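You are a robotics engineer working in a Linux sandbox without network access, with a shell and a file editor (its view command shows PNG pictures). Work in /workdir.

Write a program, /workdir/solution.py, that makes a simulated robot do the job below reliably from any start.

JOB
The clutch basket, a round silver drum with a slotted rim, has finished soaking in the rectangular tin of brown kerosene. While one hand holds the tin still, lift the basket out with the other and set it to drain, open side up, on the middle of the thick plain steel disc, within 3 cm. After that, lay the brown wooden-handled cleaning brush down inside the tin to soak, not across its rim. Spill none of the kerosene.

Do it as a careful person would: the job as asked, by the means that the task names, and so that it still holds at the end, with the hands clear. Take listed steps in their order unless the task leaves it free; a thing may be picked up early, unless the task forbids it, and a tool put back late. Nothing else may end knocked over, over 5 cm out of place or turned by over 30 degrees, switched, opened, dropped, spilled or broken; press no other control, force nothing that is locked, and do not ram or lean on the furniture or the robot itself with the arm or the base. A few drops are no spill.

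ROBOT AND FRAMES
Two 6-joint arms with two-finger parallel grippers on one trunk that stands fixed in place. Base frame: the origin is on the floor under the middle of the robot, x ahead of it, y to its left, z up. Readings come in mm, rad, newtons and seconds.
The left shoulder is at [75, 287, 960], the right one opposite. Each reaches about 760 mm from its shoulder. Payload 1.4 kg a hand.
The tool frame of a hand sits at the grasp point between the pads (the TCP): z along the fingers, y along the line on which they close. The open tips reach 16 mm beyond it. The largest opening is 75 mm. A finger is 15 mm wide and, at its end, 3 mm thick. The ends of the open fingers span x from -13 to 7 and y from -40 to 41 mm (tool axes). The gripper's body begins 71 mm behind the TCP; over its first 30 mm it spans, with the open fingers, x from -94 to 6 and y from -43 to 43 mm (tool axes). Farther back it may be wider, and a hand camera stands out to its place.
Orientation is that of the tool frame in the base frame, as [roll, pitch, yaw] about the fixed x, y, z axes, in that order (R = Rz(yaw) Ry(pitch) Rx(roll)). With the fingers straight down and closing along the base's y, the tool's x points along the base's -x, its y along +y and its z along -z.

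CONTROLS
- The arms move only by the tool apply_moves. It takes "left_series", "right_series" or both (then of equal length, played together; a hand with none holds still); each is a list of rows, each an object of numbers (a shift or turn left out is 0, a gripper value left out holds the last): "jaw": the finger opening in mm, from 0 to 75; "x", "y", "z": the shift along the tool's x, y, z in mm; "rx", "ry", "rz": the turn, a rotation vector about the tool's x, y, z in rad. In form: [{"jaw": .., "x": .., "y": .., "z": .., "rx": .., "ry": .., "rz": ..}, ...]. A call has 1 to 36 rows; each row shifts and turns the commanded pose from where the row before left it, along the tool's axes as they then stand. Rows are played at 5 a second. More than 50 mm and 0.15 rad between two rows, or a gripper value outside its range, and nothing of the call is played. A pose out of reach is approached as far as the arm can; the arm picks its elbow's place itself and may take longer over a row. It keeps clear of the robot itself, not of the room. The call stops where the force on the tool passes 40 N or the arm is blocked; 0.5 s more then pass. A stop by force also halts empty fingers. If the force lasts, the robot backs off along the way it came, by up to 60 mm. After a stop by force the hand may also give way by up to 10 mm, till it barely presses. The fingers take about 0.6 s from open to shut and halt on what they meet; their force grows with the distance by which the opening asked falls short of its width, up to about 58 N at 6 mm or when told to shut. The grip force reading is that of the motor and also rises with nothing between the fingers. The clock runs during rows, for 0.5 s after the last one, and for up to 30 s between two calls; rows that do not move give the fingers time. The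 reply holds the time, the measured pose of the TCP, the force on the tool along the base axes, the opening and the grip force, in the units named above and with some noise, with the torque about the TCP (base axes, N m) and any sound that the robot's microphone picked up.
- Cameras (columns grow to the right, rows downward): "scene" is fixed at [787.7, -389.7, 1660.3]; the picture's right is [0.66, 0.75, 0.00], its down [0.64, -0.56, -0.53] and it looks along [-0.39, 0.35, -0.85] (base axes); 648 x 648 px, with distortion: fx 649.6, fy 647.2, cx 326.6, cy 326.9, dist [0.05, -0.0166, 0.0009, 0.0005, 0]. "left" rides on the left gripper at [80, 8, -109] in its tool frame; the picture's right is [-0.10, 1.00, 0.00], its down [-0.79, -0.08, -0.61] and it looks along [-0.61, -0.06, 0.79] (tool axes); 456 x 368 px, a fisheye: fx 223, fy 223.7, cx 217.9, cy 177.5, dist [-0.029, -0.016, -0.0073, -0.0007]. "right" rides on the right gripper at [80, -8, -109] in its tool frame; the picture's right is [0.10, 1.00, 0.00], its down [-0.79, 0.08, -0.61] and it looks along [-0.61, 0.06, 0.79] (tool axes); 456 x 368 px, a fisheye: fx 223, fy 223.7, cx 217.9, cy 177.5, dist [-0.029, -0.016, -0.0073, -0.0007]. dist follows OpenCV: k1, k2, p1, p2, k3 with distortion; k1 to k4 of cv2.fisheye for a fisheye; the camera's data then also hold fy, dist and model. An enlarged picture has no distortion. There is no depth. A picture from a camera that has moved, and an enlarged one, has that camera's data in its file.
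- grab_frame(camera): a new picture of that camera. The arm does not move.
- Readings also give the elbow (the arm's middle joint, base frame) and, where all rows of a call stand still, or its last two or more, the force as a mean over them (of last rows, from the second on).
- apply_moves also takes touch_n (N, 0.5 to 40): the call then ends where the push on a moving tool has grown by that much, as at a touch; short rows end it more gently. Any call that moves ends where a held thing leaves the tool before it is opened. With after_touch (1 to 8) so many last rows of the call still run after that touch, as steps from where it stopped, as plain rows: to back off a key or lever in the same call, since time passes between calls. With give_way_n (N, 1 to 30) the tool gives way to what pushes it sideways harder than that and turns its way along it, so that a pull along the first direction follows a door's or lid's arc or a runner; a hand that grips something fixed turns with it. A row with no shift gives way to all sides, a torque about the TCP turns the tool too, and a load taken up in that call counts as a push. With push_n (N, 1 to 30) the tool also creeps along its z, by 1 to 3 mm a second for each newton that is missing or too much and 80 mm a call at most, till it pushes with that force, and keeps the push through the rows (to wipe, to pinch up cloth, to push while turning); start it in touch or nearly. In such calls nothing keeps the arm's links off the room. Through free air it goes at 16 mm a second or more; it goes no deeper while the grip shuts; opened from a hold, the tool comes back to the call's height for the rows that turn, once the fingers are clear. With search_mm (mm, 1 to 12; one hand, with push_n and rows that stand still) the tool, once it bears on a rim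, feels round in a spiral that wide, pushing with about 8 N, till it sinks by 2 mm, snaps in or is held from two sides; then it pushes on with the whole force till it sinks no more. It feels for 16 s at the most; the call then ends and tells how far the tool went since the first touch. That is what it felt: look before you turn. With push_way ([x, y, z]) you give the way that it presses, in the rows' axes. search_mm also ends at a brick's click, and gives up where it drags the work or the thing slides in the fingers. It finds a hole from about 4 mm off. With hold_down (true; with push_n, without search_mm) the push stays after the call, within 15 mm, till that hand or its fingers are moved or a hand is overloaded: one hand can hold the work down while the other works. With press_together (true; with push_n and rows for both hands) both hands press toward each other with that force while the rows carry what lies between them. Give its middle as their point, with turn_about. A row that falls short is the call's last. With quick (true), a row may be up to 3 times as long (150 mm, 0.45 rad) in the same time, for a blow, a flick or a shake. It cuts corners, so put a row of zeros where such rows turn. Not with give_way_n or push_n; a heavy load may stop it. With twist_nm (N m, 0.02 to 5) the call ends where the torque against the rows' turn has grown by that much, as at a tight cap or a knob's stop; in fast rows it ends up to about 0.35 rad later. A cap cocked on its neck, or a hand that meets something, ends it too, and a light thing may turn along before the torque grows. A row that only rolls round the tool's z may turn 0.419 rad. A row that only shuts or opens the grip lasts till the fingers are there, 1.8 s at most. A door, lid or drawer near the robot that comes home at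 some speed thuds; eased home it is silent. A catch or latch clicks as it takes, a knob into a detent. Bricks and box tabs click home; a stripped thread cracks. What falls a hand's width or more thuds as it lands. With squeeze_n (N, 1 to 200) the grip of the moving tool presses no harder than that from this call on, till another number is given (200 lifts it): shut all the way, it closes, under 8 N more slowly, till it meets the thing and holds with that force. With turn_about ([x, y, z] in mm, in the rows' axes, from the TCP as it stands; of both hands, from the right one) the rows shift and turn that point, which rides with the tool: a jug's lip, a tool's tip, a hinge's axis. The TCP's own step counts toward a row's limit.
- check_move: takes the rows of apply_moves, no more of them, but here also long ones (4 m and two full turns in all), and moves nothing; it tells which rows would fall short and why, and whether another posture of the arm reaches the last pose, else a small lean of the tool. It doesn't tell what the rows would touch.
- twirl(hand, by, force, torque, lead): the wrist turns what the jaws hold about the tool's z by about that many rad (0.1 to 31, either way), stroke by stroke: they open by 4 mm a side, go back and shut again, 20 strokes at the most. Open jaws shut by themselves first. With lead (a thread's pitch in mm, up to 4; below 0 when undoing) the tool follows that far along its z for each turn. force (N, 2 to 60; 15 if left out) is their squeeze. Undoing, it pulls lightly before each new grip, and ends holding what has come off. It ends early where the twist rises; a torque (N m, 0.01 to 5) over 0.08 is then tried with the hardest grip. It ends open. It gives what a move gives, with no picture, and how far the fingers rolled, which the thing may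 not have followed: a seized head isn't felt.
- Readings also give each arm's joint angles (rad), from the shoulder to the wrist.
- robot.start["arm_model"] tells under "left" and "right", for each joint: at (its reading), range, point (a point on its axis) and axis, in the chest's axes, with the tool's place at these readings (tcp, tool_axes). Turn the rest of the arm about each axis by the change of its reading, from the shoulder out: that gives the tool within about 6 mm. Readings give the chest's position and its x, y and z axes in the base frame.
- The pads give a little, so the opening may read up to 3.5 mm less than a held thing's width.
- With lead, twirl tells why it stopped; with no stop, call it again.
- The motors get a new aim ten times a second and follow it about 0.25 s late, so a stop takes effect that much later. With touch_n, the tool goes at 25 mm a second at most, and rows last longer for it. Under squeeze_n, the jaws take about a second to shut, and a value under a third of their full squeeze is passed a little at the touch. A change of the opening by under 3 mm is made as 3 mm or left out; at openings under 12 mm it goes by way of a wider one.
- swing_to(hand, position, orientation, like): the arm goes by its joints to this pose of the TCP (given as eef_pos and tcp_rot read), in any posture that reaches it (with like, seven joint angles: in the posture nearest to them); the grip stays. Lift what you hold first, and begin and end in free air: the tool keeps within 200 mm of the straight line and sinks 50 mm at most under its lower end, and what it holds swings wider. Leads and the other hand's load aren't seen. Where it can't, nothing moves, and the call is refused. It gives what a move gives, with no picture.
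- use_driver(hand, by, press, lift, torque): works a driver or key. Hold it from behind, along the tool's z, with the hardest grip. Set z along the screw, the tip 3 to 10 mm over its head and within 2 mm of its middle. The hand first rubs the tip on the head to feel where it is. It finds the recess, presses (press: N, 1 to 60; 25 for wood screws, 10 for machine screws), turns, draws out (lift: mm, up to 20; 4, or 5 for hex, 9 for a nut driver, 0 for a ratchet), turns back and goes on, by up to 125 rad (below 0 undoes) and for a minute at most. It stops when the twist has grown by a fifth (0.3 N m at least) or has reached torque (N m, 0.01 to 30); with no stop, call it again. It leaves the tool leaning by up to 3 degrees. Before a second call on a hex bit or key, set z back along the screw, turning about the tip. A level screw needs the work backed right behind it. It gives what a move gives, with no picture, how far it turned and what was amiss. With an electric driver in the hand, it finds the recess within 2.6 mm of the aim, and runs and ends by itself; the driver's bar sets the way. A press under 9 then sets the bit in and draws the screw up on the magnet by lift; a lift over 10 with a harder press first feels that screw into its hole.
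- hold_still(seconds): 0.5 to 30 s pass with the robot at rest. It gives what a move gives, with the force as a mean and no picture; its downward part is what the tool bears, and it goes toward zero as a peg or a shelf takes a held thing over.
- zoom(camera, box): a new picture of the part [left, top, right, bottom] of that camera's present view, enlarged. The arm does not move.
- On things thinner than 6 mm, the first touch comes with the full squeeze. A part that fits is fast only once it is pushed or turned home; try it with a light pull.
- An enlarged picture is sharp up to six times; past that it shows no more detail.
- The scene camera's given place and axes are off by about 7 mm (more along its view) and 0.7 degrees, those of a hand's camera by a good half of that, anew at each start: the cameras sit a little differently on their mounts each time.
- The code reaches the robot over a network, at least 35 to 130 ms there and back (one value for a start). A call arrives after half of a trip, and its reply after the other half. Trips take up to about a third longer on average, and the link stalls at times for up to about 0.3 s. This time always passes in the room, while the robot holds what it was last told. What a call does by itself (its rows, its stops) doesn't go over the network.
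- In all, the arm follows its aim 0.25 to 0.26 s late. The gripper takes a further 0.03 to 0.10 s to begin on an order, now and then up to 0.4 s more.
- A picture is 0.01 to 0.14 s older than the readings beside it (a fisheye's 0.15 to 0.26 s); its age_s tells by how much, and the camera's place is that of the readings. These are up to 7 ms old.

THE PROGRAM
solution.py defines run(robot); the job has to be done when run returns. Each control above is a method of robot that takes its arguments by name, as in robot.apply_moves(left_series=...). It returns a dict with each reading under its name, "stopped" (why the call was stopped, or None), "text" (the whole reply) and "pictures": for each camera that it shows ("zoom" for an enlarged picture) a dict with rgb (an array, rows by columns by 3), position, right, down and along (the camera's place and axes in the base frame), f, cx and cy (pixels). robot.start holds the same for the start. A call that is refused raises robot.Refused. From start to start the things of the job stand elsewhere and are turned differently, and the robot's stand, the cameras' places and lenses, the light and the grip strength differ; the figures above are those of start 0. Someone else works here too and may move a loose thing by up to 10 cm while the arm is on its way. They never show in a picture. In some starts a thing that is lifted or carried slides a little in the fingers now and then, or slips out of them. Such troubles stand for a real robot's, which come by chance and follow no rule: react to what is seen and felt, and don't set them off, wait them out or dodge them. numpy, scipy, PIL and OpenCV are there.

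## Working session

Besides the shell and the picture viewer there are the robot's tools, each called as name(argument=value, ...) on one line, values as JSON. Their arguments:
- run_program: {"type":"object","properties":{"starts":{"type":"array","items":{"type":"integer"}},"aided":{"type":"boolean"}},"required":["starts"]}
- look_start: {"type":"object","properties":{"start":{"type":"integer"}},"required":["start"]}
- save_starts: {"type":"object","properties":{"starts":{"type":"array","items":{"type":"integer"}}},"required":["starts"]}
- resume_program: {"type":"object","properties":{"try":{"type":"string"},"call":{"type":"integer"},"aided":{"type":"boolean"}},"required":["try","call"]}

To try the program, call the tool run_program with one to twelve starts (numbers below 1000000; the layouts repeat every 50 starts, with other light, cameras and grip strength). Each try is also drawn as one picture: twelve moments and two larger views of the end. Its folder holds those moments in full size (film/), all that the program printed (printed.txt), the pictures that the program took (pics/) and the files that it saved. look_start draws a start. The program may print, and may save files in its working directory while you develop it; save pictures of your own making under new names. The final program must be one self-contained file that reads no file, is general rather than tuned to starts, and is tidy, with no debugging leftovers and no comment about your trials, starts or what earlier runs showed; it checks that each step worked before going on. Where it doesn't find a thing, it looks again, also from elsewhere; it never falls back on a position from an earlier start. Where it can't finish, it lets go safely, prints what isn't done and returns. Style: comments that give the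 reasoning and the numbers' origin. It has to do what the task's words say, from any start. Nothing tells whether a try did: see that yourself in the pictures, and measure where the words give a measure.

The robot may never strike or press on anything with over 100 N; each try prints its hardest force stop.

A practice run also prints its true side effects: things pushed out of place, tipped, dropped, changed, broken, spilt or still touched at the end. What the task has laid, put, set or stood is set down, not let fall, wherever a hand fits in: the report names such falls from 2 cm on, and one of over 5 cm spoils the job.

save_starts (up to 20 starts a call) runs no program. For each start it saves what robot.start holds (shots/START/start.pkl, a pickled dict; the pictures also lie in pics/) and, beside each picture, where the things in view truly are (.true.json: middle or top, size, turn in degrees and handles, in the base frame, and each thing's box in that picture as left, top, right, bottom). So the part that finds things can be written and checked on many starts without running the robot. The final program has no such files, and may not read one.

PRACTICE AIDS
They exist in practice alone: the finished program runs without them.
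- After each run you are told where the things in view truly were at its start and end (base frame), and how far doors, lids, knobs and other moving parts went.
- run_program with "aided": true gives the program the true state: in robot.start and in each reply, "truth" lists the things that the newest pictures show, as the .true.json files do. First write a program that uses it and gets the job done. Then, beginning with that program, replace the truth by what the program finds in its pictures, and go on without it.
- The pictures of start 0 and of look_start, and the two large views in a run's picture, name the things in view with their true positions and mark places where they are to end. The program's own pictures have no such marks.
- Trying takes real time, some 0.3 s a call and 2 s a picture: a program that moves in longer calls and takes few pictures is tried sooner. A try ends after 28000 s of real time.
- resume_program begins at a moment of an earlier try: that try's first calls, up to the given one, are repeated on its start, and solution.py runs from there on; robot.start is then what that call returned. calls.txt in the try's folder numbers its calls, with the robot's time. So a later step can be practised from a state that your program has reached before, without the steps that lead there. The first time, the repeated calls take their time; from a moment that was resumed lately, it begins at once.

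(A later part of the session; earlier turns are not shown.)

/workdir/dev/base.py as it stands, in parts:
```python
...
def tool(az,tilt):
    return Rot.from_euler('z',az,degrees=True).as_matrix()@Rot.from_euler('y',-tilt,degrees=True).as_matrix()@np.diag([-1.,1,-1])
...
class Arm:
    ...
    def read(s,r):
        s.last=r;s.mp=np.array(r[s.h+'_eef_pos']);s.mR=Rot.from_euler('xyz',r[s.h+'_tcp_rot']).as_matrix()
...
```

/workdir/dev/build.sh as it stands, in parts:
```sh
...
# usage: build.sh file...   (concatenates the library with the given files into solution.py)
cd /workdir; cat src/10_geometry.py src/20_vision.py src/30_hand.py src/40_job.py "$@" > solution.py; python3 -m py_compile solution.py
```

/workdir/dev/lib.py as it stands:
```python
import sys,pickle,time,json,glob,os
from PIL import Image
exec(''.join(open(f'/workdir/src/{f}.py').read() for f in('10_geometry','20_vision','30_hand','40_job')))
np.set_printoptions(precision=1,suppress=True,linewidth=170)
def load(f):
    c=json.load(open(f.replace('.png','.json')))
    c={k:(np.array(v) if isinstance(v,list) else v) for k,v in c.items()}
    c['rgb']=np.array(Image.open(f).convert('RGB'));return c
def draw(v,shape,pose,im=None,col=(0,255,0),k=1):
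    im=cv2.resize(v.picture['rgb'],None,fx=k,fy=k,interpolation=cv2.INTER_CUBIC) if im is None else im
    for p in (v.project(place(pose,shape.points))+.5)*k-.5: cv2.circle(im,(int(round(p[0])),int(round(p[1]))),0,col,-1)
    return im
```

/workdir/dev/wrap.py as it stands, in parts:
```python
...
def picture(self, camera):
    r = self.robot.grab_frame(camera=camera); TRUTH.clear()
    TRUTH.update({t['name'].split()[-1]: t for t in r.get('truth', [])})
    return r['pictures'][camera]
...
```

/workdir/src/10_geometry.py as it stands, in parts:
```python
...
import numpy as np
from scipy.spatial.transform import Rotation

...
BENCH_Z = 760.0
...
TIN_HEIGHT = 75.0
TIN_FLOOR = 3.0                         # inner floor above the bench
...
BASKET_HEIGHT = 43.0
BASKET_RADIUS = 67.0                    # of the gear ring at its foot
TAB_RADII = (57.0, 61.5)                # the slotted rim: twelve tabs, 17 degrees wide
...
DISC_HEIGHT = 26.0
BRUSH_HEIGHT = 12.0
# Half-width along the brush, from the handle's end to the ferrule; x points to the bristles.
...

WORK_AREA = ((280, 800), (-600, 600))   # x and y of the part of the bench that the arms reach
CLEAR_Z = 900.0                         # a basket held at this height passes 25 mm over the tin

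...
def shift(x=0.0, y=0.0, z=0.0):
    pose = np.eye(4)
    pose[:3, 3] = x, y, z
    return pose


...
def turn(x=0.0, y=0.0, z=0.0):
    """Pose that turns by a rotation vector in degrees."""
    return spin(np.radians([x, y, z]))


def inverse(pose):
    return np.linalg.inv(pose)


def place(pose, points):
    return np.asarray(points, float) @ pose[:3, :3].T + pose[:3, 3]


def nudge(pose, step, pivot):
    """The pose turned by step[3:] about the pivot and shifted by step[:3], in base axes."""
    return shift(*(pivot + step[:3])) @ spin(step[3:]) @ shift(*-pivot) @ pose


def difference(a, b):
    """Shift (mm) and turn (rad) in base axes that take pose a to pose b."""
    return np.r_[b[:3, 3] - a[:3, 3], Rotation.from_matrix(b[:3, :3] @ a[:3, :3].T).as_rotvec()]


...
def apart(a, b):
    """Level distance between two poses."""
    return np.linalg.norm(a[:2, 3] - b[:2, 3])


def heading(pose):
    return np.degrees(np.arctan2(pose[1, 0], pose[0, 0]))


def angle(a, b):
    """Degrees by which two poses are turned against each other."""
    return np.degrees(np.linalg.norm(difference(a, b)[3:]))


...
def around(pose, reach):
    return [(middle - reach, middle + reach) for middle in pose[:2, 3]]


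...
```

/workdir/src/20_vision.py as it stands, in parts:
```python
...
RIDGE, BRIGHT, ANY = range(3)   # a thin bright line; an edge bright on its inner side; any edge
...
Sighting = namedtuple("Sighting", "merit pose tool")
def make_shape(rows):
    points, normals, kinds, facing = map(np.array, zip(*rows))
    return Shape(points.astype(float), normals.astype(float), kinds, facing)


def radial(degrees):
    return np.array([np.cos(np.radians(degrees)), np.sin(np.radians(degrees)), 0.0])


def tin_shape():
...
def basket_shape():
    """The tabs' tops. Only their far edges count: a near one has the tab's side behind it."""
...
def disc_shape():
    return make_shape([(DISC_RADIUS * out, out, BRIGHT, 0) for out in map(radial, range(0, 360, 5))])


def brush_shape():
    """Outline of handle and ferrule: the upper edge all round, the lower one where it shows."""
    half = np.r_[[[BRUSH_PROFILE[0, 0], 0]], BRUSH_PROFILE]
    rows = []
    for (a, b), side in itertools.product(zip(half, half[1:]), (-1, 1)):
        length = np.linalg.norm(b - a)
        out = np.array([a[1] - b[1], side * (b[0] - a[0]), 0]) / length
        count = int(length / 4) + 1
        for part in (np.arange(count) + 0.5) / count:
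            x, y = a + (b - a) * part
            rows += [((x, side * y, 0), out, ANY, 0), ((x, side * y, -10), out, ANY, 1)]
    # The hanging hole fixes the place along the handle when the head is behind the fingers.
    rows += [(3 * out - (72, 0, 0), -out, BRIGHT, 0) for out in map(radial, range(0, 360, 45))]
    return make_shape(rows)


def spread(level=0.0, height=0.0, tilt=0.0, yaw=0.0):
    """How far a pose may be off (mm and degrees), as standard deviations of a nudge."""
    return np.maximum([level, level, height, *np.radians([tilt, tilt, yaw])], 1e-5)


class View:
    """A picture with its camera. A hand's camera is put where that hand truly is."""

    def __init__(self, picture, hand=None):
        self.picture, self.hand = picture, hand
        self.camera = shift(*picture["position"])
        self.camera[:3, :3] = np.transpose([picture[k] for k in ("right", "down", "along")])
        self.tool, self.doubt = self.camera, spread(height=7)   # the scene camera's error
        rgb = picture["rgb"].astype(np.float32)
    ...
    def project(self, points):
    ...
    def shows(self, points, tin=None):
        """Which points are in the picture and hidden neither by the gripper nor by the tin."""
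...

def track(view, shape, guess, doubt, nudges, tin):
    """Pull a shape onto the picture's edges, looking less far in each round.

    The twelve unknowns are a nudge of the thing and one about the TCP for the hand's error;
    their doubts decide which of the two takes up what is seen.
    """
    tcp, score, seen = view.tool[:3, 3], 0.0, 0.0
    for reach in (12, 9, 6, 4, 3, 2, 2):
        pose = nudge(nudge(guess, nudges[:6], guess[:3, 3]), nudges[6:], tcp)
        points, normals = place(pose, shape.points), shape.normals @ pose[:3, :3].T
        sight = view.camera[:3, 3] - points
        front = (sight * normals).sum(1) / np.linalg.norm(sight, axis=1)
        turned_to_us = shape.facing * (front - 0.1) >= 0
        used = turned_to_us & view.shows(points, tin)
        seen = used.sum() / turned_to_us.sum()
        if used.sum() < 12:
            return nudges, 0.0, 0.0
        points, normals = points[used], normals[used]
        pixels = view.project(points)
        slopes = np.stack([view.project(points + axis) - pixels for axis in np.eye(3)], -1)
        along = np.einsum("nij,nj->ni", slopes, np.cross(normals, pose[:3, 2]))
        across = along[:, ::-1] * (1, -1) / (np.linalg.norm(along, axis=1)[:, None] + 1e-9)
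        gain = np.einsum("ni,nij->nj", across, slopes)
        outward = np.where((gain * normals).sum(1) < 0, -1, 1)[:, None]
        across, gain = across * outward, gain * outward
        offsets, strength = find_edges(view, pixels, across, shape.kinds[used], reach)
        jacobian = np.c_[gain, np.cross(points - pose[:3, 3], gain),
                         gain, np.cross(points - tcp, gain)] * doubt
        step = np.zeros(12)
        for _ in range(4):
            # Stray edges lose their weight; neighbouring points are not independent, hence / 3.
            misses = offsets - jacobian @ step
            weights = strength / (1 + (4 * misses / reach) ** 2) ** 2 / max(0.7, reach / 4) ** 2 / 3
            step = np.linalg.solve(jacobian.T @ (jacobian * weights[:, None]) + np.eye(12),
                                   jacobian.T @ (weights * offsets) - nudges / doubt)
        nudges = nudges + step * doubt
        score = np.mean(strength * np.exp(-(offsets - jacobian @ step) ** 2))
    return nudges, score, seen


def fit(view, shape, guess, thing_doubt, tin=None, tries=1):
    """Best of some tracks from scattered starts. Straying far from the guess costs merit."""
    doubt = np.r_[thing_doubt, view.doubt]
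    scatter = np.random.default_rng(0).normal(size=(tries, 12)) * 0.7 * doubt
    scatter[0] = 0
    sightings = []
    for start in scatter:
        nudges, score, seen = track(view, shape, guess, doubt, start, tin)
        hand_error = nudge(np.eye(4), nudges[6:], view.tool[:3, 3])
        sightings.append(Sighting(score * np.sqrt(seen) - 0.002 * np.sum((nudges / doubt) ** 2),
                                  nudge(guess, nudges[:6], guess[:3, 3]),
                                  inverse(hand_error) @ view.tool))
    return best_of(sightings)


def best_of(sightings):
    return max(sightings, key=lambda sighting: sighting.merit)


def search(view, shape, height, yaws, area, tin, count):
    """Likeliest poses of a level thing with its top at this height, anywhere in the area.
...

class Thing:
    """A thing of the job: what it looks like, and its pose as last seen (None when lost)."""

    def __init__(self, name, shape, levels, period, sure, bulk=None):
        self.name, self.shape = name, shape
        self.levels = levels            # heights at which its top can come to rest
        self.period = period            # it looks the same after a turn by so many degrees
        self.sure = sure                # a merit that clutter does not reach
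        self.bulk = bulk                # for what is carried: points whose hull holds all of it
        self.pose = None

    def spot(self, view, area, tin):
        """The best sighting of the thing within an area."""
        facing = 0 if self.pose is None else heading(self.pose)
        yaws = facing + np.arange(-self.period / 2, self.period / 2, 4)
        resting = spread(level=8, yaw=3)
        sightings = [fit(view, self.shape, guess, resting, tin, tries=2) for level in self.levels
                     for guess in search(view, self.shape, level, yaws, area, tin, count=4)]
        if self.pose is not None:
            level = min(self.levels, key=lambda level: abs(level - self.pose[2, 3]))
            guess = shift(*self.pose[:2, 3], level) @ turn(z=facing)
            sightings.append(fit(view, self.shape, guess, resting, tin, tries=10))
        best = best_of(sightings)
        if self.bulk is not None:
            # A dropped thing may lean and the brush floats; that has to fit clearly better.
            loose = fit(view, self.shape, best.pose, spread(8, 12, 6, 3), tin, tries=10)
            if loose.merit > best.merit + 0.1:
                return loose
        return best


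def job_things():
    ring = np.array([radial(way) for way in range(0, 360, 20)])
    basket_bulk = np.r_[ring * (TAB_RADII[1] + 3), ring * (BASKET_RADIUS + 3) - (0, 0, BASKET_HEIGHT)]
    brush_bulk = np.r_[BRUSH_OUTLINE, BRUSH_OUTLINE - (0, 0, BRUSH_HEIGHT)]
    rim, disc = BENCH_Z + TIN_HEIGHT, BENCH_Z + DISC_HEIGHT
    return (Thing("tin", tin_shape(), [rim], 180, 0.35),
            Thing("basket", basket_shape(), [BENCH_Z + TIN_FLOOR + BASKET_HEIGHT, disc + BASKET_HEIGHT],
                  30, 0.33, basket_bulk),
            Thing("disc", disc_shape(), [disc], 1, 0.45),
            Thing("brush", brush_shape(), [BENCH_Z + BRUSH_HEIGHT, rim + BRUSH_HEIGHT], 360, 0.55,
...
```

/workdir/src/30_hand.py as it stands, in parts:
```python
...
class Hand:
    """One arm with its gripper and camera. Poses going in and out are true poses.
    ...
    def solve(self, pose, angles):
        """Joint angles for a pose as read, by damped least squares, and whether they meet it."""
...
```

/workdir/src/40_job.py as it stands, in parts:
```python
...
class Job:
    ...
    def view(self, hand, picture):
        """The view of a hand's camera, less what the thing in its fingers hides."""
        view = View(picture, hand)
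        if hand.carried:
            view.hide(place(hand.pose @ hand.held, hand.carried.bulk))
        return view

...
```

```bash
cd /workdir; cp -r src dev/src_v2; cat > dev/x.py <<'E'
from lib import *
for s in(5,8,26):
    d=pickle.load(open(f'dev/sweep{s}.pkl','rb'))
    class Rb: start=pickle.load(open(f'shots/{s}/start.pkl','rb'))
    print(s,list(d.keys()),[k for k in d['shots'][0]])
    for sh in d['shots']:
        H=Hand(Rb,'left' if 'hand' not in sh else sh['hand'])
        a=H.solve(sh['read'],sh['angles'])[0]
        print(' ',sh['tag'],f"{sh['merit']:.2f}",np.degrees(H.solve(sh['true'],a)[0]-a))
E
python3 dev/x.py; cut -c1-200 runs/008_start1/log.txt | head -50
```

```text
5 ['T', 'shots', 'start'] ['tag', 'picture', 'read', 'angles', 'opening', 'true', 'merit']
  ('tin', 0, 45) 0.38 [-0.4  1.5 -0.5  2.   0.5  1. ]
  ('tin', -55, 32) 0.46 [-0.8  2.3 -3.6  5.3  0.1  1. ]
  ('tin', -55, 45) 0.09 [-0.2  0.2 -1.1  2.7 -1.8  1.8]
  ('mid', -55, 20) 0.54 [-0.5  2.3 -3.1  4.   0.   1. ]
  ('mid', -55, 40) 0.52 [-0.3  2.2 -2.2  3.6  0.1  1.2]
  ('mid', 0, 20) 0.55 [-0.2  3.3 -4.7  5.1  0.2  1.5]
  ('brush', 0, 20, 120) 0.26 [-0.1  3.1 -4.9  5.3 -0.7  0.1]
  ('brush', 0, 20, 50) 0.00 [ 0.3  2.8 -4.9  5.6  0.1  0.8]
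  ('brush', 0, 40, 100) 0.00 [ 0.5  2.4 -3.4  4.4  1.6  1. ]
  ('brush', 0, 40, 40) -0.00 [ 1.   1.8 -1.1  0.7  2.8 -0. ]
  ('brush', 0, 26, 10) 0.00 [-0.1 -0.3  0.4 -0.5 -0.2 -0.1]
8 ['T', 'shots', 'start'] ['tag', 'picture', 'read', 'angles', 'opening', 'true', 'merit']
  ('tin', 0, 30) 0.40 [  0.9  -5.7  11.  -10.3   1.1   0.8]
  ('tin', 0, 45) 0.39 [ 0.4 -3.   5.7 -7.1  0.7  0.7]
  ('tin', -55, 32) 0.38 [ 0.8 -3.9  7.4 -8.3  0.4  2. ]
  ('tin', -55, 45) 0.06 [ 0.2 -0.6  1.3 -1.3  1.1  0.3]
  ('mid', -55, 40) 0.43 [ 0.7 -2.8  4.1 -4.9  0.4  1.2]
  ('brush', 0, 20, 120) 0.41 [-0.  -3.1  5.8 -6.3 -0.3  1.3]
  ('brush', 0, 20, 50) 0.14 [ 1.6 -0.1  0.9 -1.4  5.   1.3]
  ('brush', 0, 40, 100) 0.13 [ 1.3 -1.   2.5 -3.1  3.2 -1.3]
  ('brush', 0, 40, 40) -0.00 [-0.6  0.1  0.5 -1.  -1.5  0.8]
  ('brush', 0, 26, 10) 0.00 [ 1.  -0.9  2.6 -3.3  2.8 -0.4]
26 ['T', 'shots', 'start'] ['tag', 'picture', 'read', 'angles', 'opening', 'true', 'merit']
  ('tin', 0, 45) 0.34 [ 0.4  1.2 -0.9  1.5  1.1 -3. ]
  ('tin', -55, 32) 0.45 [-0.   3.2 -5.9  5.1  1.1 -3.6]
  ('tin', -55, 45) 0.42 [-0.   2.3 -3.8  4.3  1.1 -3.7]
  ('mid', -90, 20) 0.43 [ 1.1 -0.8  1.3 -0.9  2.7 -0.6]
  ('mid', -55, 20) 0.47 [ 0.3  2.2 -2.9  2.3  1.5 -2.6]
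  ('mid', -55, 40) 0.49 [ 0.3  1.9 -2.2  2.3  1.2 -3.3]
  ('mid', 0, 20) 0.50 [ 0.   1.2 -1.2  1.5  0.7 -2.7]
  ('brush', 180, 20, 120) 0.00 [0. 0. 0. 0. 0. 0.]
  ('brush', 180, 20, 50) 0.00 [0. 0. 0. 0. 0. 0.]
  ('brush', 180, 40, 100) 0.00 [0. 0. 0. 0. 0. 0.]
  ('brush', 180, 40, 40) 0.00 [0. 0. 0. 0. 0. 0.]
  ('brush', 180, 26, 10) 0.00 [0. 0. 0. 0. 0. 0.]
  0.0 #0 spot tin scene m0.86 [608.8 -28.7 835. ] y-1 s0 hand [-0.  -0.   6.1  0.  -0.  -0. ] T[610.0, -30.0, 797.0] y-90.0 s0
  0.0 #1 spot brush scene m0.80 [692.1 233.4 772. ] y105 s0 hand [-0.  -0.   0.5  0.  -0.  -0. ] T[684.0, 243.0, 767.0] y105.0 s1
  0.0 #2 spot basket scene m0.71 [614.  -32.9 806. ] y-0 s0 hand [ 0.  -0.  -2.5 -0.  -0.   0. ] T[610.0, -30.0, 785.0] y-90.0 s0
  0.0 #3 spot disc scene m0.90 [ 662.9 -246.5  786. ] y-1 s0 hand [-0.  -0.   1.2  0.  -0.   0. ] T[662.0, -244.0, 773.0] y113.0 s0
  6.1 left plan [590.4  76.9 825. ] az-1 t31
  9.9 #4 spot tin left m0.44 [619.9 -38.5 835. ] y2 s0 hand [ 0.5 -0.1 -2.2 -0.4  1.7 -0.2] T[610.0, -30.0, 797.0] y-90.0 s0
  9.9 left plan [596.8  66.2 825. ] az2 t34
 11.3 #5 spot tin left m0.49 [617.9 -42.2 835. ] y2 s0 hand [ 0.1  0.2 -1.9  0.   0.5  0.1] T[610.0, -30.0, 797.0] y-90.0 s0
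 14.7 #6 spot tin left m0.44 [617.5 -40.4 835. ] y2 s0 hand [ 0.  -0.1 -3.4  0.6  0.4  0. ] T[610.0, -30.0, 797.0] y-90.0 s0
 17.5 left lowered [594.7  64.4 825. ] az2 t34 [-0.3 -0.3  1.5  0.  -0.1 -0. ]
 21.2 left grip 3.7
 22.5 right plan [598.5 -90.1 798.9] az-15 t38
 26.6 #7 spot basket right m0.74 [616.1 -33.7 806. ] y-1 s0 hand [-0.9  0.1 -2.8 -2.5  0.4  1.3] T[611.0, -31.0, 785.0] y-91.0 s0
 29.2 #8 spot basket right m0.58 [614.1 -32.2 806. ] y-1 s0 hand [ 0.1 -0.1  0.4 -0.1  0.1 -0. ] T[611.0, -31.0, 785.0] y-91.0 s0
 36.3 right lowered [597.7 -89.1 804.9] az-16 t38 [ 0.8  0.   2.9  0.1 -0.2 -0.1]
 37.6 right touch 1.1 [ 1.9  0.5  1.1  0.5 -0.9 -0. ]
 39.9 right grip 5.3
 57.2 right plan [ 647.  -302.9  826.3] az-16 t38
 64.3 #9 held basket m0.34 [ 664.  -246.6  908. ] y-2 s1 slid [ 0.7 -0.9 -2.1 -1.5 -0.3 -0.8] open 5.3 T[659.0, -245.0, 886.0] y-93.0 s1
 64.3 #10 spot disc right m0.66 [ 670.7 -245.   786. ] y-1 s0 hand [-0.  -0.1  1.8  0.6  0.1 -0. ] T[662.0, -244.0, 773.0] y113.0 s0
 72.5 right lowered [ 654.3 -300.5  837.1] az-16 t37 [-0.5  0.2 -3.8  0.1  0.3 -0.1]
 73.8 right touch 4.2 [ 4.   0.7  4.2 -0.  -1.1  0.1]
 76.9 right release [ 656.7 -301.1  829. ] az-16 t38
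 78.7 #11 spot basket right m0.56 [ 674.9 -245.6  829. ] y-2 s0 hand [-0.   0.1 -2.1 -0.3  0.3  0.1] T[671.0, -242.0, 808.0] y-93.0 s0
 80.3 right release [ 655.6 -301.8  897.7] az-16 t38
 84.4 right MISS [ 280. -220. 1010.] az-0 t0 [ 1.5  2.   6.4  0.5 -1.1 -0.2] [-0.1 -0.5  0.2  0.3 -0.   0.1]
 85.6 left release [594.3  66.6 821.3] az2 t34
 86.8 left plan [699.8 204.4 776.5] az-35 t43
 94.9 #12 spot brush left m0.73 [685.4 233.9 768.4] y106 s4 hand [-0.   0.2  0.2  0.   0.1 -0.1] T[684.0, 243.0, 767.0] y105.0 s1
 99.7 #13 spot brush left m0.76 [684.1 232.2 772.6] y107 s5 hand [ 0.   0.2 -0.  -0.  -0.  -0.3] T[684.0, 243.0, 767.0] y105.0 s1
108.5 left lowered [692.7 203.3 780.6] az-33 t40 [ 1.2  0.2 -0.5  0.1 -0.   0. ]
110.1 left touch -0.5 [ 0.9 -0.1 -0.5 -0.2 -0.4  0. ]
113.6 left grip 20.0
116.1 #14 held brush m0.49 [643.3 210.5 889. ] y146 s1 slid [ 1.5 -6.8 -1.2  1.2 -1.9 -1.1] open 20.0 T[641.0, 222.0, 884.0] y146.0 s2
116.1 left plan [472.3 314.  779.1] az96 t39
130.7 left lowered [472.3 314.  789.1] az96 t39 [-0.1 -0.6 -1.3 -0.1  0.1 -0.3]
133.2 left touch -2.6 [ 3.5 -0.5 -2.6 -0.2 -1.  -0.1]
135.5 left release [475.8 312.1 777.1] az96 t39
138.1 #15 spot brush left m0.50 [487.5 291.7 765.4] y-84 s2 hand [-0.  -0.4  0.4 -0.2  0.  -0. ] T[477.0, 283.0, 767.0] y-83.0 s1
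140.3 left release [453.2 309.6 900.9] az96 t39
141.2 #16 spot brush scene m0.87 [483.6 282.1 772. ] y-83 s3 hand [-0. -0.  0. -0.  0.  0.] T[477.0, 283.0, 767.0] y-83.0 s1
144.3 left plan [477.9 327.  775.1] az-83 t35
150.2 left MISS [465.6 318.3 900.5] az7 t39 [ 2.2 -0.1  6.1  0.  -1.3  0.1] [ 0.1 -0.9  0.  -0.3  0.1 -0. ]
155.3 #17 spot brush left m0.71 [468.1 299.1 772. ] y-83 s0 hand [ 0.  -0.4  2.9 -0.5  0.   0.1] T[477.0, 283.0, 767.0] y-83.0 s1
155.3 left plan [466.4 314.1 776. ] az-83 t47
159.7 #18 spot brush left m0.62 [466.5 296.7 772. ] y-84 s0 hand [ 0.1 -0.5  2.1 -0.5 -0.1  0. ] T[477.0, 283.0, 767.0] y-83.0 s1
161.6 #19 spot brush left m0.66 [467.4 289.9 772. ] y-83 s0 hand [ 0.1 -0.7  2.3 -0.5 -0.1 -0. ] T[477.0, 283.0, 767.0] y-83.0 s1
161.6 left plan [465.7 304.8 776. ] az-83 t47
164.8 #20 spot brush left m0.63 [467.9 286.9 772. ] y-84 s0 hand [ 0.1 -0.6  0.5 -0.4 -0.2 -0.3] T[477.0, 283.0, 767.0] y-83.0 s1
167.7 #21 spot brush left m0.68 [468.1 288.5 772. ] y-84 s0 hand [-0.   0.5 -0.7  0.1 -0.  -0. ] T[477.0, 283.0, 767.0] y-83.0 s1
```

```bash
cd /workdir; python3 - <<'E'
import re
def sub(f,a,b):
    s=open(f).read(); assert s.count(a)==1,(f,a,s.count(a)); open(f,'w').write(s.replace(a,b))
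g='src/10_geometry.py';v='src/20_vision.py'
s=open(g).read()
i=s.index('BRUSH_HEIGHT = 12.0');j=s.index('\nWORK_AREA')
s=s[:i]+'''BRUSH_HEIGHT = 12.5                     # of the handle's top, lying on the bench
HANDLE_THICKNESS = 11.0
# Half-width along the handle up to the ferrule, and along the ferrule; x points to the bristles.
HANDLE_PROFILE = np.array([[-86, 0], [-86, 3.9], [-81.5, 8.5], [-65.7, 10.8], [-32.8, 10.7],
                           [-1.4, 7.7], [13.9, 10.6], [24.9, 22.5], [34.9, 26.6], [45.4, 26.3]])
FERRULE_PROFILE = np.array([[46, 27], [79, 27]])
# With the splayed bristles, as far out as they are stiff enough to catch on a wall.
BRUSH_OUTLINE = np.array([(x, side * y, 0) for side in (-1, 1)
                          for x, y in (*HANDLE_PROFILE, (118, 37))])
'''+s[j:]
open(g,'w').write(s)
s=open(v).read()
i=s.index('def brush_shape');j=s.index('class View')
s=s[:i]+'''def brush_shape():
    """Outline of handle and ferrule: the upper edge all round, the lower one where it shows."""
    rows = []
    for profile, top in ((HANDLE_PROFILE, 0), (FERRULE_PROFILE, 1)):
        for (a, b), side in itertools.product(zip(profile, profile[1:]), (-1, 1)):
            length = np.linalg.norm(b - a)
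            out = np.array([a[1] - b[1], side * (b[0] - a[0]), 0]) / length
            count = int(length / 4) + 1
            for part in (np.arange(count) + 0.5) / count:
                x, y = a + (b - a) * part
                rows += [((x, side * y, top), out, ANY, 0),
                         ((x, side * y, -top - HANDLE_THICKNESS), out, ANY, 1)]
    # The hanging hole and the ferrule's two bright bands fix the place along the brush.
    rows += [(2.8 * out - (73.4, 0, 0), -out, BRIGHT, 0) for out in map(radial, range(0, 360, 45))]
    rows += [((x, y, 2.2), (1, 0, 0), RIDGE, 0) for x in (50.3, 74) for y in np.linspace(-24, 24, 9)]
    return make_shape(rows)


def spread(level=0.0, height=0.0, tilt=0.0, yaw=0.0):
    """How far a pose may be off (mm and degrees). Each column is a nudge of one deviation."""
    return np.diag([level, level, height, *np.radians([tilt, tilt, yaw])])


'''+s[j:]
i=s.index('def track');j=s.index('def best_of')
t=s[i:j]
t=t.replace('doubt, nudges, tin):','doubt, amounts, tin):')
t=t.replace('''    The twelve unknowns are a nudge of the thing and one about the TCP for the hand's error;
    their doubts decide which of the two takes up what is seen.''','''    A nudge of the thing and one about the TCP, for the hand's error, are both solved for, in
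    amounts of their doubts. These decide which of the two takes up what is seen.''')
t=t.replace('''        pose = nudge(nudge(guess''','''        nudges = doubt @ amounts
        pose = nudge(nudge(guess''')
t=t.replace('return nudges, 0.0, 0.0','return amounts, 0.0, 0.0').replace('gain)] * doubt','gain)] @ doubt').replace('step = np.zeros(12)','step = np.zeros(len(amounts))').replace('np.eye(12)','np.eye(len(step))').replace('- nudges / doubt)','- amounts)').replace('nudges = nudges + step * doubt','amounts = amounts + step').replace('return nudges, score, seen','return amounts, score, seen')
t=t.replace('doubt = np.r_[thing_doubt, view.doubt]','doubt = block_diag(thing_doubt, view.doubt)').replace('size=(tries, 12)) * 0.7 * doubt','size=(tries, doubt.shape[1])) * 0.7')
t=t.replace('''        nudges, score, seen = track(view, shape, guess, doubt, start, tin)
''','''        amounts, score, seen = track(view, shape, guess, doubt, start, tin)
        nudges = doubt @ amounts
''').replace('0.002 * np.sum((nudges / doubt) ** 2)','0.002 * amounts @ amounts')
s=s[:i]+t+s[j:]
i=s.index('\nclass Thing')
s=s[:i]+'''class Thing:
    """A thing of the job: what it looks like, and its pose as last seen (None when lost)."""

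    def __init__(self, name, shape, rests, period, sure, bulk=None):
        self.name, self.shape = name, shape
        self.rests = rests              # (height, pitch, support): how it can come to rest
        self.period = period            # it looks the same after a turn by so many degrees
        self.sure = sure                # a merit that clutter does not reach
        self.bulk = bulk                # for what is carried: points whose hull holds all of it
        self.pose = None

    def spot(self, view, area, tin):
        """The best sighting of the thing: on the bench within an area, or on another thing."""
        facing = 0 if self.pose is None else heading(self.pose)
        yaws = facing + np.arange(-self.period / 2, self.period / 2, 4)
        sightings = []
        for height, pitch, support in self.rests:
            if support and support.pose is None:
                continue
            where = around(support.pose, 60) if support else area
            guesses = [(pose, 2) for pose in search(view, self.shape, height, yaws, where, tin, 6)]
            if self.pose is not None and (not support or apart(self.pose, support.pose) < 60):
                guesses.append((shift(*self.pose[:2, 3], height) @ turn(z=facing), 20))
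            # What leans or floats does so at no exact angle.
            doubt = spread(8, 4, 3, 3) if abs(pitch) > 2 else spread(level=8, yaw=3)
            sightings += [fit(view, self.shape, guess @ turn(y=pitch), doubt, tin, tries)
                          for guess, tries in guesses]
        best = best_of(sightings)
        if self.bulk is not None and best.merit < self.sure + 0.1:
            # A dropped thing may lean in any way; that has to fit clearly better.
            loose = fit(view, self.shape, best.pose, spread(8, 12, 8, 3), tin, tries=20)
            return best_of([best, loose._replace(merit=loose.merit - 0.1)])
        return best


def job_things():
    ring = np.array([radial(way) for way in range(0, 360, 20)])
    basket_bulk = np.r_[ring * (TAB_RADII[1] + 3), ring * (BASKET_RADIUS + 3) - (0, 0, BASKET_HEIGHT)]
    brush_bulk = np.r_[BRUSH_OUTLINE, BRUSH_OUTLINE - (0, 0, BRUSH_HEIGHT)]
    rim, disc_top = BENCH_Z + TIN_HEIGHT, BENCH_Z + DISC_HEIGHT
    tin = Thing("tin", tin_shape(), [(rim, 0, None)], 180, 0.35)
    disc = Thing("disc", disc_shape(), [(disc_top, 0, None)], 1, 0.45)
    basket_rests = [(BENCH_Z + TIN_FLOOR + BASKET_HEIGHT, 0, None), (disc_top + BASKET_HEIGHT, 0, disc)]
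    brush_rests = [(BENCH_Z + BRUSH_HEIGHT, -1, None),      # the ferrule lifts its head a little
                   (BENCH_Z + 26, -7, tin),                 # soaking: the head floats
                   (rim + BRUSH_HEIGHT, 0, tin),            # across the rim
                   (rim - 15, 22, tin), (rim - 32, -21, tin)]       # one end on the rim
    return (tin, Thing("basket", basket_shape(), basket_rests, 30, 0.33, basket_bulk),
            disc, Thing("brush", brush_shape(), brush_rests, 360, 0.55, brush_bulk))
'''
open(v,'w').write(s)
sub(g,'from scipy.spatial','from scipy.linalg import block_diag\nfrom scipy.spatial')
E
cat > dev/t_scene.py <<'E'
from lib import *
for s in map(int,sys.argv[1:]):
    st=pickle.load(open(f'shots/{s}/start.pkl','rb'));T={t['name'].split()[-1]:t for t in json.load(open(f'shots/{s}/pics/000_scene.true.json'))['things']}
    v=View(st['pictures']['scene']);out=[];t0=time.time()
    tin,basket,disc,brush=job_things()
    for th in(tin,disc,basket,brush):
        b=th.spot(v,WORK_AREA,None if th is tin else tin.pose);th.pose=b.pose;n=th.name
        e=b.pose[:2,3]-T[n]['centre'][:2];dy=(heading(b.pose)-(T[n]['yaw'] if n=='brush' else 0)+180)%360-180
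        out.append(f"{n[:2]} {b.merit:.2f} {e[0]:3.0f},{e[1]:3.0f},{b.pose[2,3]:.0f}"+(f" {dy:4.1f}" if n!='disc' else ''))
    print(f'{s:2d}',' | '.join(out),f'{time.time()-t0:.0f}s',flush=True)
E
(python3 dev/t_scene.py $(seq 0 19) > dev/o1.txt &  python3 dev/t_scene.py $(seq 20 39) > dev/o2.txt; wait); cat dev/o1.txt dev/o2.txt
```

```text
 0 ti 0.94  -4, -9,835 -0.5 | di 0.96  -5,-14,786 | ba 0.57  -5, -9,806  0.0 | br 0.75  -1,-12,772 -0.2 5s
 1 ti 0.86  -1,  1,835 -0.9 | di 0.91   1, -3,786 | ba 0.72   4, -3,806 -0.2 | br 0.82   6, -4,772 -0.8 5s
 2 ti 0.68   3,-10,835  0.2 | di 0.93   7,-10,786 | ba 0.58   0,-13,806  0.2 | br 0.82   3, -7,772  0.3 5s
 3 ti 0.71   9,  7,835 -0.1 | di 0.91   8, 18,786 | ba 0.87   7, 17,806  0.0 | br 0.79   8, 14,772 -0.0 4s
 4 ti 0.92  -4, -4,835 -0.6 | di 0.94  -2, -6,786 | ba 0.77   3, -6,806 -0.4 | br 0.90   4, -8,772 -0.6 4s
 5 ti 0.94   1,  4,835 -0.2 | di 0.89   1,  1,786 | ba 0.85   5, -4,806 -0.2 | br 0.87   6, -5,772  0.5 4s
 6 ti 0.96 -10, -1,835  0.6 | di 0.97  -7, -4,786 | ba 0.72  -7, -2,806  0.6 | br 0.80  -8, -7,772  1.0 4s
 7 ti 0.76 -14,  3,835 -0.2 | di 0.96 -13,  4,786 | ba 0.78 -10,  4,806  0.1 | br 0.87 -10,  4,772 -0.2 4s
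 8 ti 0.81  10,  9,835 -0.4 | di 0.97   8,  4,786 | ba 0.83  11, -5,806  0.0 | br 0.76  13, -8,772  0.7 4s
 9 ti 0.86  -4,  2,835  0.4 | di 0.97   2,  0,786 | ba 0.72  -1,  1,806  0.6 | br 0.85   3, -0,772  0.3 4s
10 ti 0.92 -14, -3,835  0.5 | di 0.94  -7, -7,786 | ba 0.64 -13, -4,806  0.7 | br 0.92  -9,-11,772  0.1 4s
11 ti 0.86  -7,  6,835  0.1 | di 0.95  -0,  2,786 | ba 0.54  -8,  5,806  0.1 | br 0.90   1,  5,772  0.2 4s
12 ti 0.46  -7, -5,835  0.4 | di 0.93  -6, -2,786 | ba 0.88  -5, -3,806  0.5 | br 0.82  -9, -4,772 -0.1 4s
13 ti 0.70  15,  1,835 -1.4 | di 0.84  10, -4,786 | ba 0.57  17,  6,806 -0.8 | br 0.54  24, 17,772 -1.3 5s
14 ti 0.90  -6, -0,835 -0.5 | di 0.97  -5, -3,786 | ba 0.71  -0, -3,806 -0.1 | br 0.77   1, -2,772 -0.3 4s
15 ti 0.87  -2, 12,835  0.2 | di 0.99  -1,  9,786 | ba 0.74  -2, 11,806  0.2 | br 0.73  -3, 12,772  0.6 4s
16 ti 0.92  -8,  1,835  0.4 | di 0.97  -6, -4,786 | ba 0.82  -2,-11,806  0.4 | br 0.83  -6, -7,772  0.5 4s
17 ti 0.96   1,  3,835 -0.0 | di 0.98   2,  0,786 | ba 0.60   0,  3,806  0.3 | br 0.87   3,  2,772 -0.3 4s
18 ti 0.57   4, 13,835 -0.4 | di 0.93   6, 17,786 | ba 0.88   7, 17,806  0.2 | br 0.90   8, 15,772  0.4 4s
19 ti 0.74 -19, -9,835 -0.3 | di 0.92 -18, -9,786 | ba 0.72 -16, -8,806 -0.0 | br 0.83 -14, -8,772 -0.1 4s
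20 ti 0.86   2, 18,835 -0.3 | di 0.97   1, 16,786 | ba 0.54  -1, 20,806 -0.0 | br 0.86   7, 16,772 -0.8 5s
21 ti 0.83  -9, 15,835 -0.6 | di 0.83  -7, 18,786 | ba 0.74  -1, 17,806 -0.5 | br 0.89  -1, 17,772 -0.4 5s
22 ti 0.84 -14, 14,835  0.1 | di 0.95  -8, 11,786 | ba 0.75  -1, 11,806 -0.1 | br 0.85  -2, 11,772  0.7 5s
23 ti 0.83 -10,  3,835  0.4 | di 0.93  -7,  1,786 | ba 0.48 -11,  2,806  0.3 | br 0.82  -2,  5,772  0.5 4s
24 ti 0.61  -1, -8,835  0.1 | di 0.96   3, -4,786 | ba 0.81   4, -2,806  0.3 | br 0.90   3, -3,772 -0.1 4s
25 ti 0.70  -6,  2,835 -0.7 | di 0.96  -6,  2,786 | ba 0.76  -2,  4,806 -0.3 | br 0.91   1,  4,772 -0.1 4s
26 ti 0.95   7, -8,835 -0.1 | di 0.97   7,-12,786 | ba 0.85  12,-16,806 -0.1 | br 0.91  11,-15,772  0.1 4s
27 ti 0.93  18, -1,835 -0.9 | di 0.96  15, -5,786 | ba 0.82  23, -7,806 -0.8 | br 0.81  26, -4,772 -0.6 4s
28 ti 0.92  -5,  7,835  0.2 | di 0.97  -4,  3,786 | ba 0.71  -3,  6,806  0.2 | br 0.94   2,  2,772  0.7 4s
29 ti 0.89   8,  8,835 -0.3 | di 0.98   7,  4,786 | ba 0.67   9,  5,806 -0.3 | br 0.78   8,  8,772 -0.5 4s
30 ti 0.72   0,  2,835  0.5 | di 0.95   5,  6,786 | ba 0.82   5,  8,806  0.6 | br 0.88   2,  6,772 -0.1 4s
31 ti 0.90  -1,  3,835  0.5 | di 0.96   1,  0,786 | ba 0.62  -4,  4,806  0.1 | br 0.81   2,  1,772  0.4 4s
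32 ti 0.86   7, -2,835 -0.3 | di 0.91   7, -3,786 | ba 0.53   6, -3,806 -0.0 | br 0.89  12,  1,772 -0.7 4s
33 ti 0.75  -3, -3,835 -0.6 | di 0.96  -1, -2,786 | ba 0.85   5, -4,806 -0.3 | br 0.85   5, -4,772 -0.3 4s
34 ti 0.46   2,  1,835 -0.9 | di 0.76  -6,  9,786 | ba 0.87   3,  5,806 -0.8 | br 0.79   7,  2,772 -1.3 4s
35 ti 0.89  10,  8,835 -0.2 | di 0.93  13,  7,786 | ba 0.86  19,  4,806 -0.3 | br 0.85  21,  2,772 -0.5 4s
36 ti 0.78   3,  1,835  0.1 | di 0.97   9,  1,786 | ba 0.59   8,  2,806  0.1 | br 0.81  12,  2,772  0.2 5s
37 ti 0.60  -5,-10,835  0.7 | di 0.93   1, -8,786 | ba 0.75   4, -7,806  0.7 | br 0.92  -3,-11,772  0.7 4s
38 ti 0.69  -3, 12,835 -0.5 | di 0.96  -0, 16,786 | ba 0.76   5, 14,806 -0.2 | br 0.88   5, 14,772 -0.8 4s
39 ti 0.89 -14,  3,835 -0.4 | di 0.94 -13, -0,786 | ba 0.71 -12,  2,806 -0.1 | br 0.92 -12,  2,772 -0.4 4s
```

```bash
cd /workdir; cat > dev/t_rec.py <<'E'
from lib import *
def mkview(r):
    v=View(r['picture']);v.camera=r['camera'];v.tool=r['tool'];v.open=r['open']
    v.doubt=np.diag(r['doubt']) if np.ndim(r['doubt'])==1 else r['doubt'];return v
def tdesc(p): return f"{p[:3,3]} y{heading(p):.0f} p{-np.degrees(np.arcsin(p[2,0])):.1f} r{np.degrees(np.arcsin(p[2,1])):.1f}"
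def grip_doubt(tool,sig=(5,3,5,1.5,4,1.5)):
    return block_diag(tool[:3,:3],tool[:3,:3])@np.diag(np.r_[sig[:3],np.radians(sig[3:])])
if __name__=='__main__':
  R=pickle.load(open(sys.argv[1]+'/rec.pkl','rb'));which=list(map(int,sys.argv[3:])) or range(len(R))
  for n in which:
    r=R[n]
    if r['name']!=sys.argv[2] and sys.argv[2]!='all':continue
    things={t.name:t for t in job_things()};th=things[r['name']];things['tin'].pose=r['tin'];th.pose=r['pose'];v=mkview(r);T=r['truth'].get(r['name'])
    t0=time.time()
    if r['kind']=='spot':
        b=th.spot(v,r['area'],None if th.name=='tin' else r['tin']);p=b.pose
    else:
        v.doubt=grip_doubt(v.tool);b=fit(v,th.shape,r['pose'],spread(),r['tin'],tries=16);p=v.tool@inverse(b.tool)@b.pose
    print(n,r['kind'],r['name'],'scene' if r['picture']['rgb'].shape[0]>600 else 'hand',f"old {r['result'][0]:.2f} new {b.merit:.2f}",tdesc(p),difference(v.tool,b.tool)*[1,1,1,57,57,57],T and (T['centre'],T['yaw'],T['tilt']),f'{time.time()-t0:.1f}s')
E
python3 dev/t_rec.py runs/008_start4 brush > dev/o1.txt & python3 dev/t_rec.py runs/008_start1 brush > dev/o2.txt; wait; cat dev/o1.txt dev/o2.txt
```

```text
1 spot brush scene old 0.81 new 0.90 [508.3 298.1 772.5] y-7 p-1.0 r0.0 [ 0.  -0.  -1.2 -0.  -0.  -0. ] ([504.0, 306.0, 767.0], -6.0, 1) 2.1s
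12 spot brush hand old 0.71 new 0.65 [503.6 305.4 772.5] y-6 p-1.0 r0.0 [-0.  -0.  -2.9 -0.1  0.3  0. ] ([504.0, 306.0, 767.0], -6.0, 1) 1.1s
13 spot brush hand old 0.68 new 0.67 [503.7 306.3 772.5] y-6 p-1.0 r0.0 [-0.1 -0.  -2.  -0.2 -0.1  0. ] ([504.0, 306.0, 767.0], -6.0, 1) 1.1s
14 held brush hand old 0.43 new 0.42 [501.7 305.9 891.5] y-7 p2.9 r0.1 [-0.4  0.5 -1.  -0.4 -2.6  0. ] ([502.0, 306.0, 887.0], -6.0, 1) 0.1s
15 held brush hand old 0.40 new 0.37 [493.2  87.1 900.1] y-54 p-2.8 r0.1 [-0.6 -2.1 -4.7  2.1  1.4 -0.7] ([495.0, 90.0, 890.0], -54.0, 3) 0.1s
17 spot brush hand old 0.39 new 0.51 [489.5  84.9 790. ] y-54 p-7.6 r-0.9 [ 0.1 -0.2 -2.3  0.1 -0.  -0.1] ([492.0, 86.0, 780.0], -54.0, 7) 2.0s
18 spot brush scene old 0.43 new 0.53 [493.8  80.7 786.8] y-54 p-5.0 r-2.4 [-0.   0.  -2.4  0.   0.  -0. ] ([492.0, 86.0, 780.0], -54.0, 7) 2.1s
19 spot brush hand old 0.49 new 0.55 [490.6  80.2 788.4] y-54 p-7.3 r1.6 [-0.4  0.5 -1.4  0.4  0.6  0.3] ([492.0, 86.0, 780.0], -54.0, 7) 2.1s
20 spot brush hand old 0.52 new 0.53 [485.3  97.7 802.2] y-53 p-21.1 r-0.1 [ 0.1 -0.3  0.4 -0.4 -0.1  0.1] ([492.0, 86.0, 780.0], -54.0, 7) 2.1s
21 spot brush hand old 0.28 new 0.25 [547.6  33.8 847.5] y96 p-0.0 r0.0 [-0.  -0.1  0.2 -0.2  0.   0. ] ([492.0, 86.0, 780.0], -54.0, 7) 1.9s
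22 spot brush hand old 0.61 new 0.67 [494.7  80.3 788.6] y-55 p-8.6 r0.5 [ 0.3 -0.3 -1.5  0.1 -0.2 -0. ] ([492.0, 86.0, 780.0], -54.0, 7) 1.9s
23 spot brush scene old 0.44 new 0.55 [493.9  80.8 786.8] y-54 p-4.8 r-2.6 [-0.   0.  -2.6  0.   0.  -0. ] ([492.0, 86.0, 780.0], -54.0, 7) 2.2s
24 spot brush hand old 0.61 new 0.58 [495.9  76.6 787.4] y-54 p-7.4 r1.2 [ 0.2 -0.2 -0.8 -0.2  0.   0.1] ([492.0, 86.0, 780.0], -54.0, 7) 2.0s
25 spot brush hand old 0.60 new 0.66 [490.3  92.1 788.6] y-54 p-7.7 r-0.2 [-0.2  0.2 -1.5  0.9  0.3  0.1] ([492.0, 86.0, 780.0], -54.0, 7) 1.8s
26 spot brush hand old 0.43 new 0.38 [493.4  81.8 785.6] y-52 p-6.8 r-0.7 [ 0.1 -0.1  0.2 -0.2 -0.1  0.1] ([492.0, 86.0, 780.0], -54.0, 7) 1.8s
27 spot brush hand old 0.46 new 0.58 [490.8  84.1 789.9] y-54 p-7.3 r1.3 [-0.2  0.4 -2.2  0.4  0.3  0.2] ([492.0, 86.0, 780.0], -54.0, 7) 1.9s
28 spot brush scene old 0.45 new 0.54 [493.7  80.6 786.7] y-54 p-5.0 r-2.6 [-0.   0.  -2.3  0.   0.  -0. ] ([492.0, 86.0, 780.0], -54.0, 7) 2.0s
29 spot brush hand old 0.33 new 0.29 [479.1  40.2 772.5] y91 p-1.0 r0.0 [ 0.1 -0.   0.1 -0.1 -0.1  0.1] ([492.0, 86.0, 780.0], -54.0, 7) 1.8s
30 spot brush hand old 0.31 new 0.36 [515.3  48.1 847.5] y143 p-0.0 r0.0 [-0.  -0.   0.1 -0.2 -0.2  0. ] ([492.0, 86.0, 780.0], -54.0, 7) 1.8s
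31 spot brush hand old 0.15 new 0.36 [561.6  49.2 803.5] y148 p-20.6 r0.0 [ 0.   0.1 -0.3  0.2  0.2  0.2] ([492.0, 86.0, 780.0], -54.0, 7) 1.7s
32 spot brush scene old 0.48 new 0.59 [493.8  80.5 786.7] y-54 p-5.2 r-2.5 [-0.   0.  -2.3  0.   0.  -0. ] ([492.0, 86.0, 780.0], -54.0, 7) 2.1s
33 spot brush hand old 0.38 new 0.44 [498.9  76.6 785.6] y-53 p-8.4 r1.2 [ 0.2 -0.2  0.2 -0.1  0.   0. ] ([492.0, 86.0, 780.0], -54.0, 7) 2.0s
34 spot brush hand old 0.42 new 0.44 [544.6  78.3 817.6] y-56 p20.6 r0.3 [ 0.2 -0.2  1.4 -0.5 -0.2  0.1] ([492.0, 86.0, 780.0], -54.0, 7) 1.9s
35 spot brush scene old 0.47 new 0.59 [497.4  79.2 788.2] y-54 p-5.9 r-2.0 [ 0.  -0.  -6.6 -0.  -0.   0. ] ([492.0, 86.0, 780.0], -54.0, 7) 2.2s
36 spot brush hand old 0.42 new 0.57 [489.9  83.  789.6] y-55 p-7.3 r1.2 [-0.3  0.5 -2.   0.2  0.2  0.2] ([492.0, 86.0, 780.0], -54.0, 7) 2.1s
37 spot brush hand old 0.57 new 0.61 [487.8  96.1 802.5] y-53 p-21.4 r0.1 [ 0.1 -0.2  0.3 -0.2 -0.1  0.2] ([492.0, 86.0, 780.0], -54.0, 7) 2.1s
38 spot brush hand old 0.28 new 0.24 [565.9  73.7 803.3] y109 p-20.1 r-0.1 [ 0.1  0.1 -0.2  0.3 -0.   0. ] ([492.0, 86.0, 780.0], -54.0, 7) 1.9s
39 spot brush hand old 0.31 new 0.34 [558.4  11.8 801.5] y125 p-22.2 r-0.3 [-0.1 -0.2  0.8 -0.8  0.  -0.1] ([492.0, 86.0, 780.0], -54.0, 7) 1.8s
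40 spot brush scene old 0.46 new 0.62 [493.4  80.5 786.6] y-54 p-5.3 r-2.3 [-0.   0.  -1.8  0.   0.  -0. ] ([492.0, 86.0, 780.0], -54.0, 7) 2.1s
41 spot brush hand old 0.48 new 0.47 [500.2  74.1 785.9] y-53 p-6.7 r1.0 [-0.  -0.2  0.1 -0.3  0.1 -0. ] ([492.0, 86.0, 780.0], -54.0, 7) 1.9s
42 spot brush hand old 0.54 new 0.57 [489.4  94.7 788.1] y-53 p-7.8 r-0.1 [-0.1  0.1 -1.2  0.7  0.2 -0. ] ([492.0, 86.0, 780.0], -54.0, 7) 2.0s
43 spot brush hand old 0.30 new 0.29 [527.7  93.4 786.8] y167 p-6.1 r0.1 [-0.   0.1 -0.5  0.3  0.   0. ] ([492.0, 86.0, 780.0], -54.0, 7) 1.7s
44 spot brush hand old 0.64 new 0.70 [491.6  82.  790. ] y-55 p-7.7 r1.4 [-0.4  0.5 -2.3  0.4  0.3  0.1] ([492.0, 86.0, 780.0], -54.0, 7) 1.8s
1 spot brush scene old 0.80 new 0.83 [690.1 238.9 772.5] y104 p-1.0 r0.0 [ 0.  -0.   1.9  0.   0.  -0. ] ([684.0, 243.0, 767.0], 105.0, 1) 2.1s
12 spot brush hand old 0.73 new 0.65 [683.8 237.1 772.5] y105 p-1.0 r0.0 [ 0.5 -0.2  2.2 -0.6 -0.1 -0. ] ([684.0, 243.0, 767.0], 105.0, 1) 1.1s
13 spot brush hand old 0.76 new 0.70 [683.7 234.  772.5] y105 p-1.0 r0.0 [ 0.1  0.   1.8 -1.3  0.2  0. ] ([684.0, 243.0, 767.0], 105.0, 1) 1.1s
14 held brush hand old 0.49 new 0.34 [640.8 215.  888.7] y148 p-0.9 r0.4 [ 0.6  1.8  1.6 -0.5 -0.1 -1.1] ([641.0, 222.0, 884.0], 146.0, 2) 0.1s
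15 spot brush hand old 0.50 new 0.45 [486.9 286.3 772.5] y-84 p-1.0 r0.0 [-0.2  0.2  2.5  0.5 -0.  -0.1] ([477.0, 283.0, 767.0], -83.0, 1) 1.1s
16 spot brush scene old 0.87 new 0.82 [482.3 281.1 772.5] y-84 p-1.0 r0.0 [ 0.  -0.   1.8  0.   0.   0. ] ([477.0, 283.0, 767.0], -83.0, 1) 2.0s
17 spot brush hand old 0.71 new 0.56 [468.7 298.5 769.9] y-84 p3.1 r-1.5 [-0.   0.5  0.2  0.2 -0.   0.1] ([477.0, 283.0, 767.0], -83.0, 1) 1.2s
18 spot brush hand old 0.62 new 0.53 [466.8 296.3 772.5] y-83 p-1.0 r0.0 [ 0.1  0.2  0.7  0.  -0.   0. ] ([477.0, 283.0, 767.0], -83.0, 1) 1.3s
19 spot brush hand old 0.66 new 0.58 [467.5 290.5 772.5] y-83 p-1.0 r0.0 [-0.1  0.1  0.3 -0.1 -0.  -0. ] ([477.0, 283.0, 767.0], -83.0, 1) 1.2s
20 spot brush hand old 0.63 new 0.58 [467.7 286.6 772.5] y-84 p-1.0 r0.0 [-0.   0.2 -0.6  0.1  0.   0. ] ([477.0, 283.0, 767.0], -83.0, 1) 1.2s
21 spot brush hand old 0.68 new 0.63 [468.7 283.4 772.5] y-84 p-1.0 r0.0 [ 0.1 -0.1 -1.  -0.3 -0.1 -0. ] ([477.0, 283.0, 767.0], -83.0, 1) 1.2s
22 held brush hand old 0.39 new 0.22 [463.5 289.5 895.1] y-83 p-0.0 r-0.4 [ 4.2 -0.3  2.   0.2 -0.2 -1. ] ([471.0, 282.0, 890.0], -83.0, 4) 0.1s
23 held brush hand old 0.36 new 0.31 [604.9 -25.8 929.9] y-63 p-1.5 r0.2 [-1.   1.4 -5.1  1.2  0.8  0.3] ([609.0, -18.0, 905.0], -63.0, 9) 0.1s
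```

```bash
cd /workdir; cat > dev/show.py <<'E'
from t_rec import *
ims=[]
for a in sys.argv[1:]:
    run,n=a.split(':');r=pickle.load(open(f'runs/{run}/rec.pkl','rb'))[int(n)];v=mkview(r)
    things={t.name:t for t in job_things()};th=things[r['name']];things['tin'].pose=r['tin'];th.pose=r['pose']
    if os.environ.get('OLD'): b=Sighting(*r['result'])
    elif r['kind']=='spot': b=th.spot(v,r['area'],None if th.name=='tin' else r['tin'])
    else: v.doubt=grip_doubt(v.tool);b=fit(v,th.shape,r['pose'],spread(),r['tin'],tries=16)
    p=v.tool@inverse(b.tool)@b.pose;k=int(os.environ.get('K',4))
    im=cv2.resize(v.picture['rgb'],None,fx=k,fy=k,interpolation=cv2.INTER_CUBIC);im=np.clip(255*(im/255.)**.7,0,255).astype(np.uint8)
    P=place(p,th.shape.points);sight=v.camera[:3,3]-P;front=(sight*(th.shape.normals@p[:3,:3].T)).sum(1)/np.linalg.norm(sight,axis=1)
    used=(th.shape.facing*(front-.1)>=0)&v.shows(P,None if th.name=='tin' else r['tin'])
    px=(v.project(P)+.5)*k-.5
    for q in px[used]: cv2.circle(im,tuple(map(int,q.round())),1,(0,255,0),-1)
    c=np.clip(((px.min(0)+px.max(0))/2).astype(int),(300,400),(im.shape[1]-300,im.shape[0]-400))
    ims.append(im[c[1]-400:c[1]+400,c[0]-300:c[0]+300]);print(a,round(b.merit,2))
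Image.fromarray(np.hstack(ims)).save('dev/a.png')
E
python3 dev/show.py 008_start4:15 008_start1:22 008_start1:23
```

```text
008_start4:15 0.37
008_start1:22 0.22
008_start1:23 0.31
```

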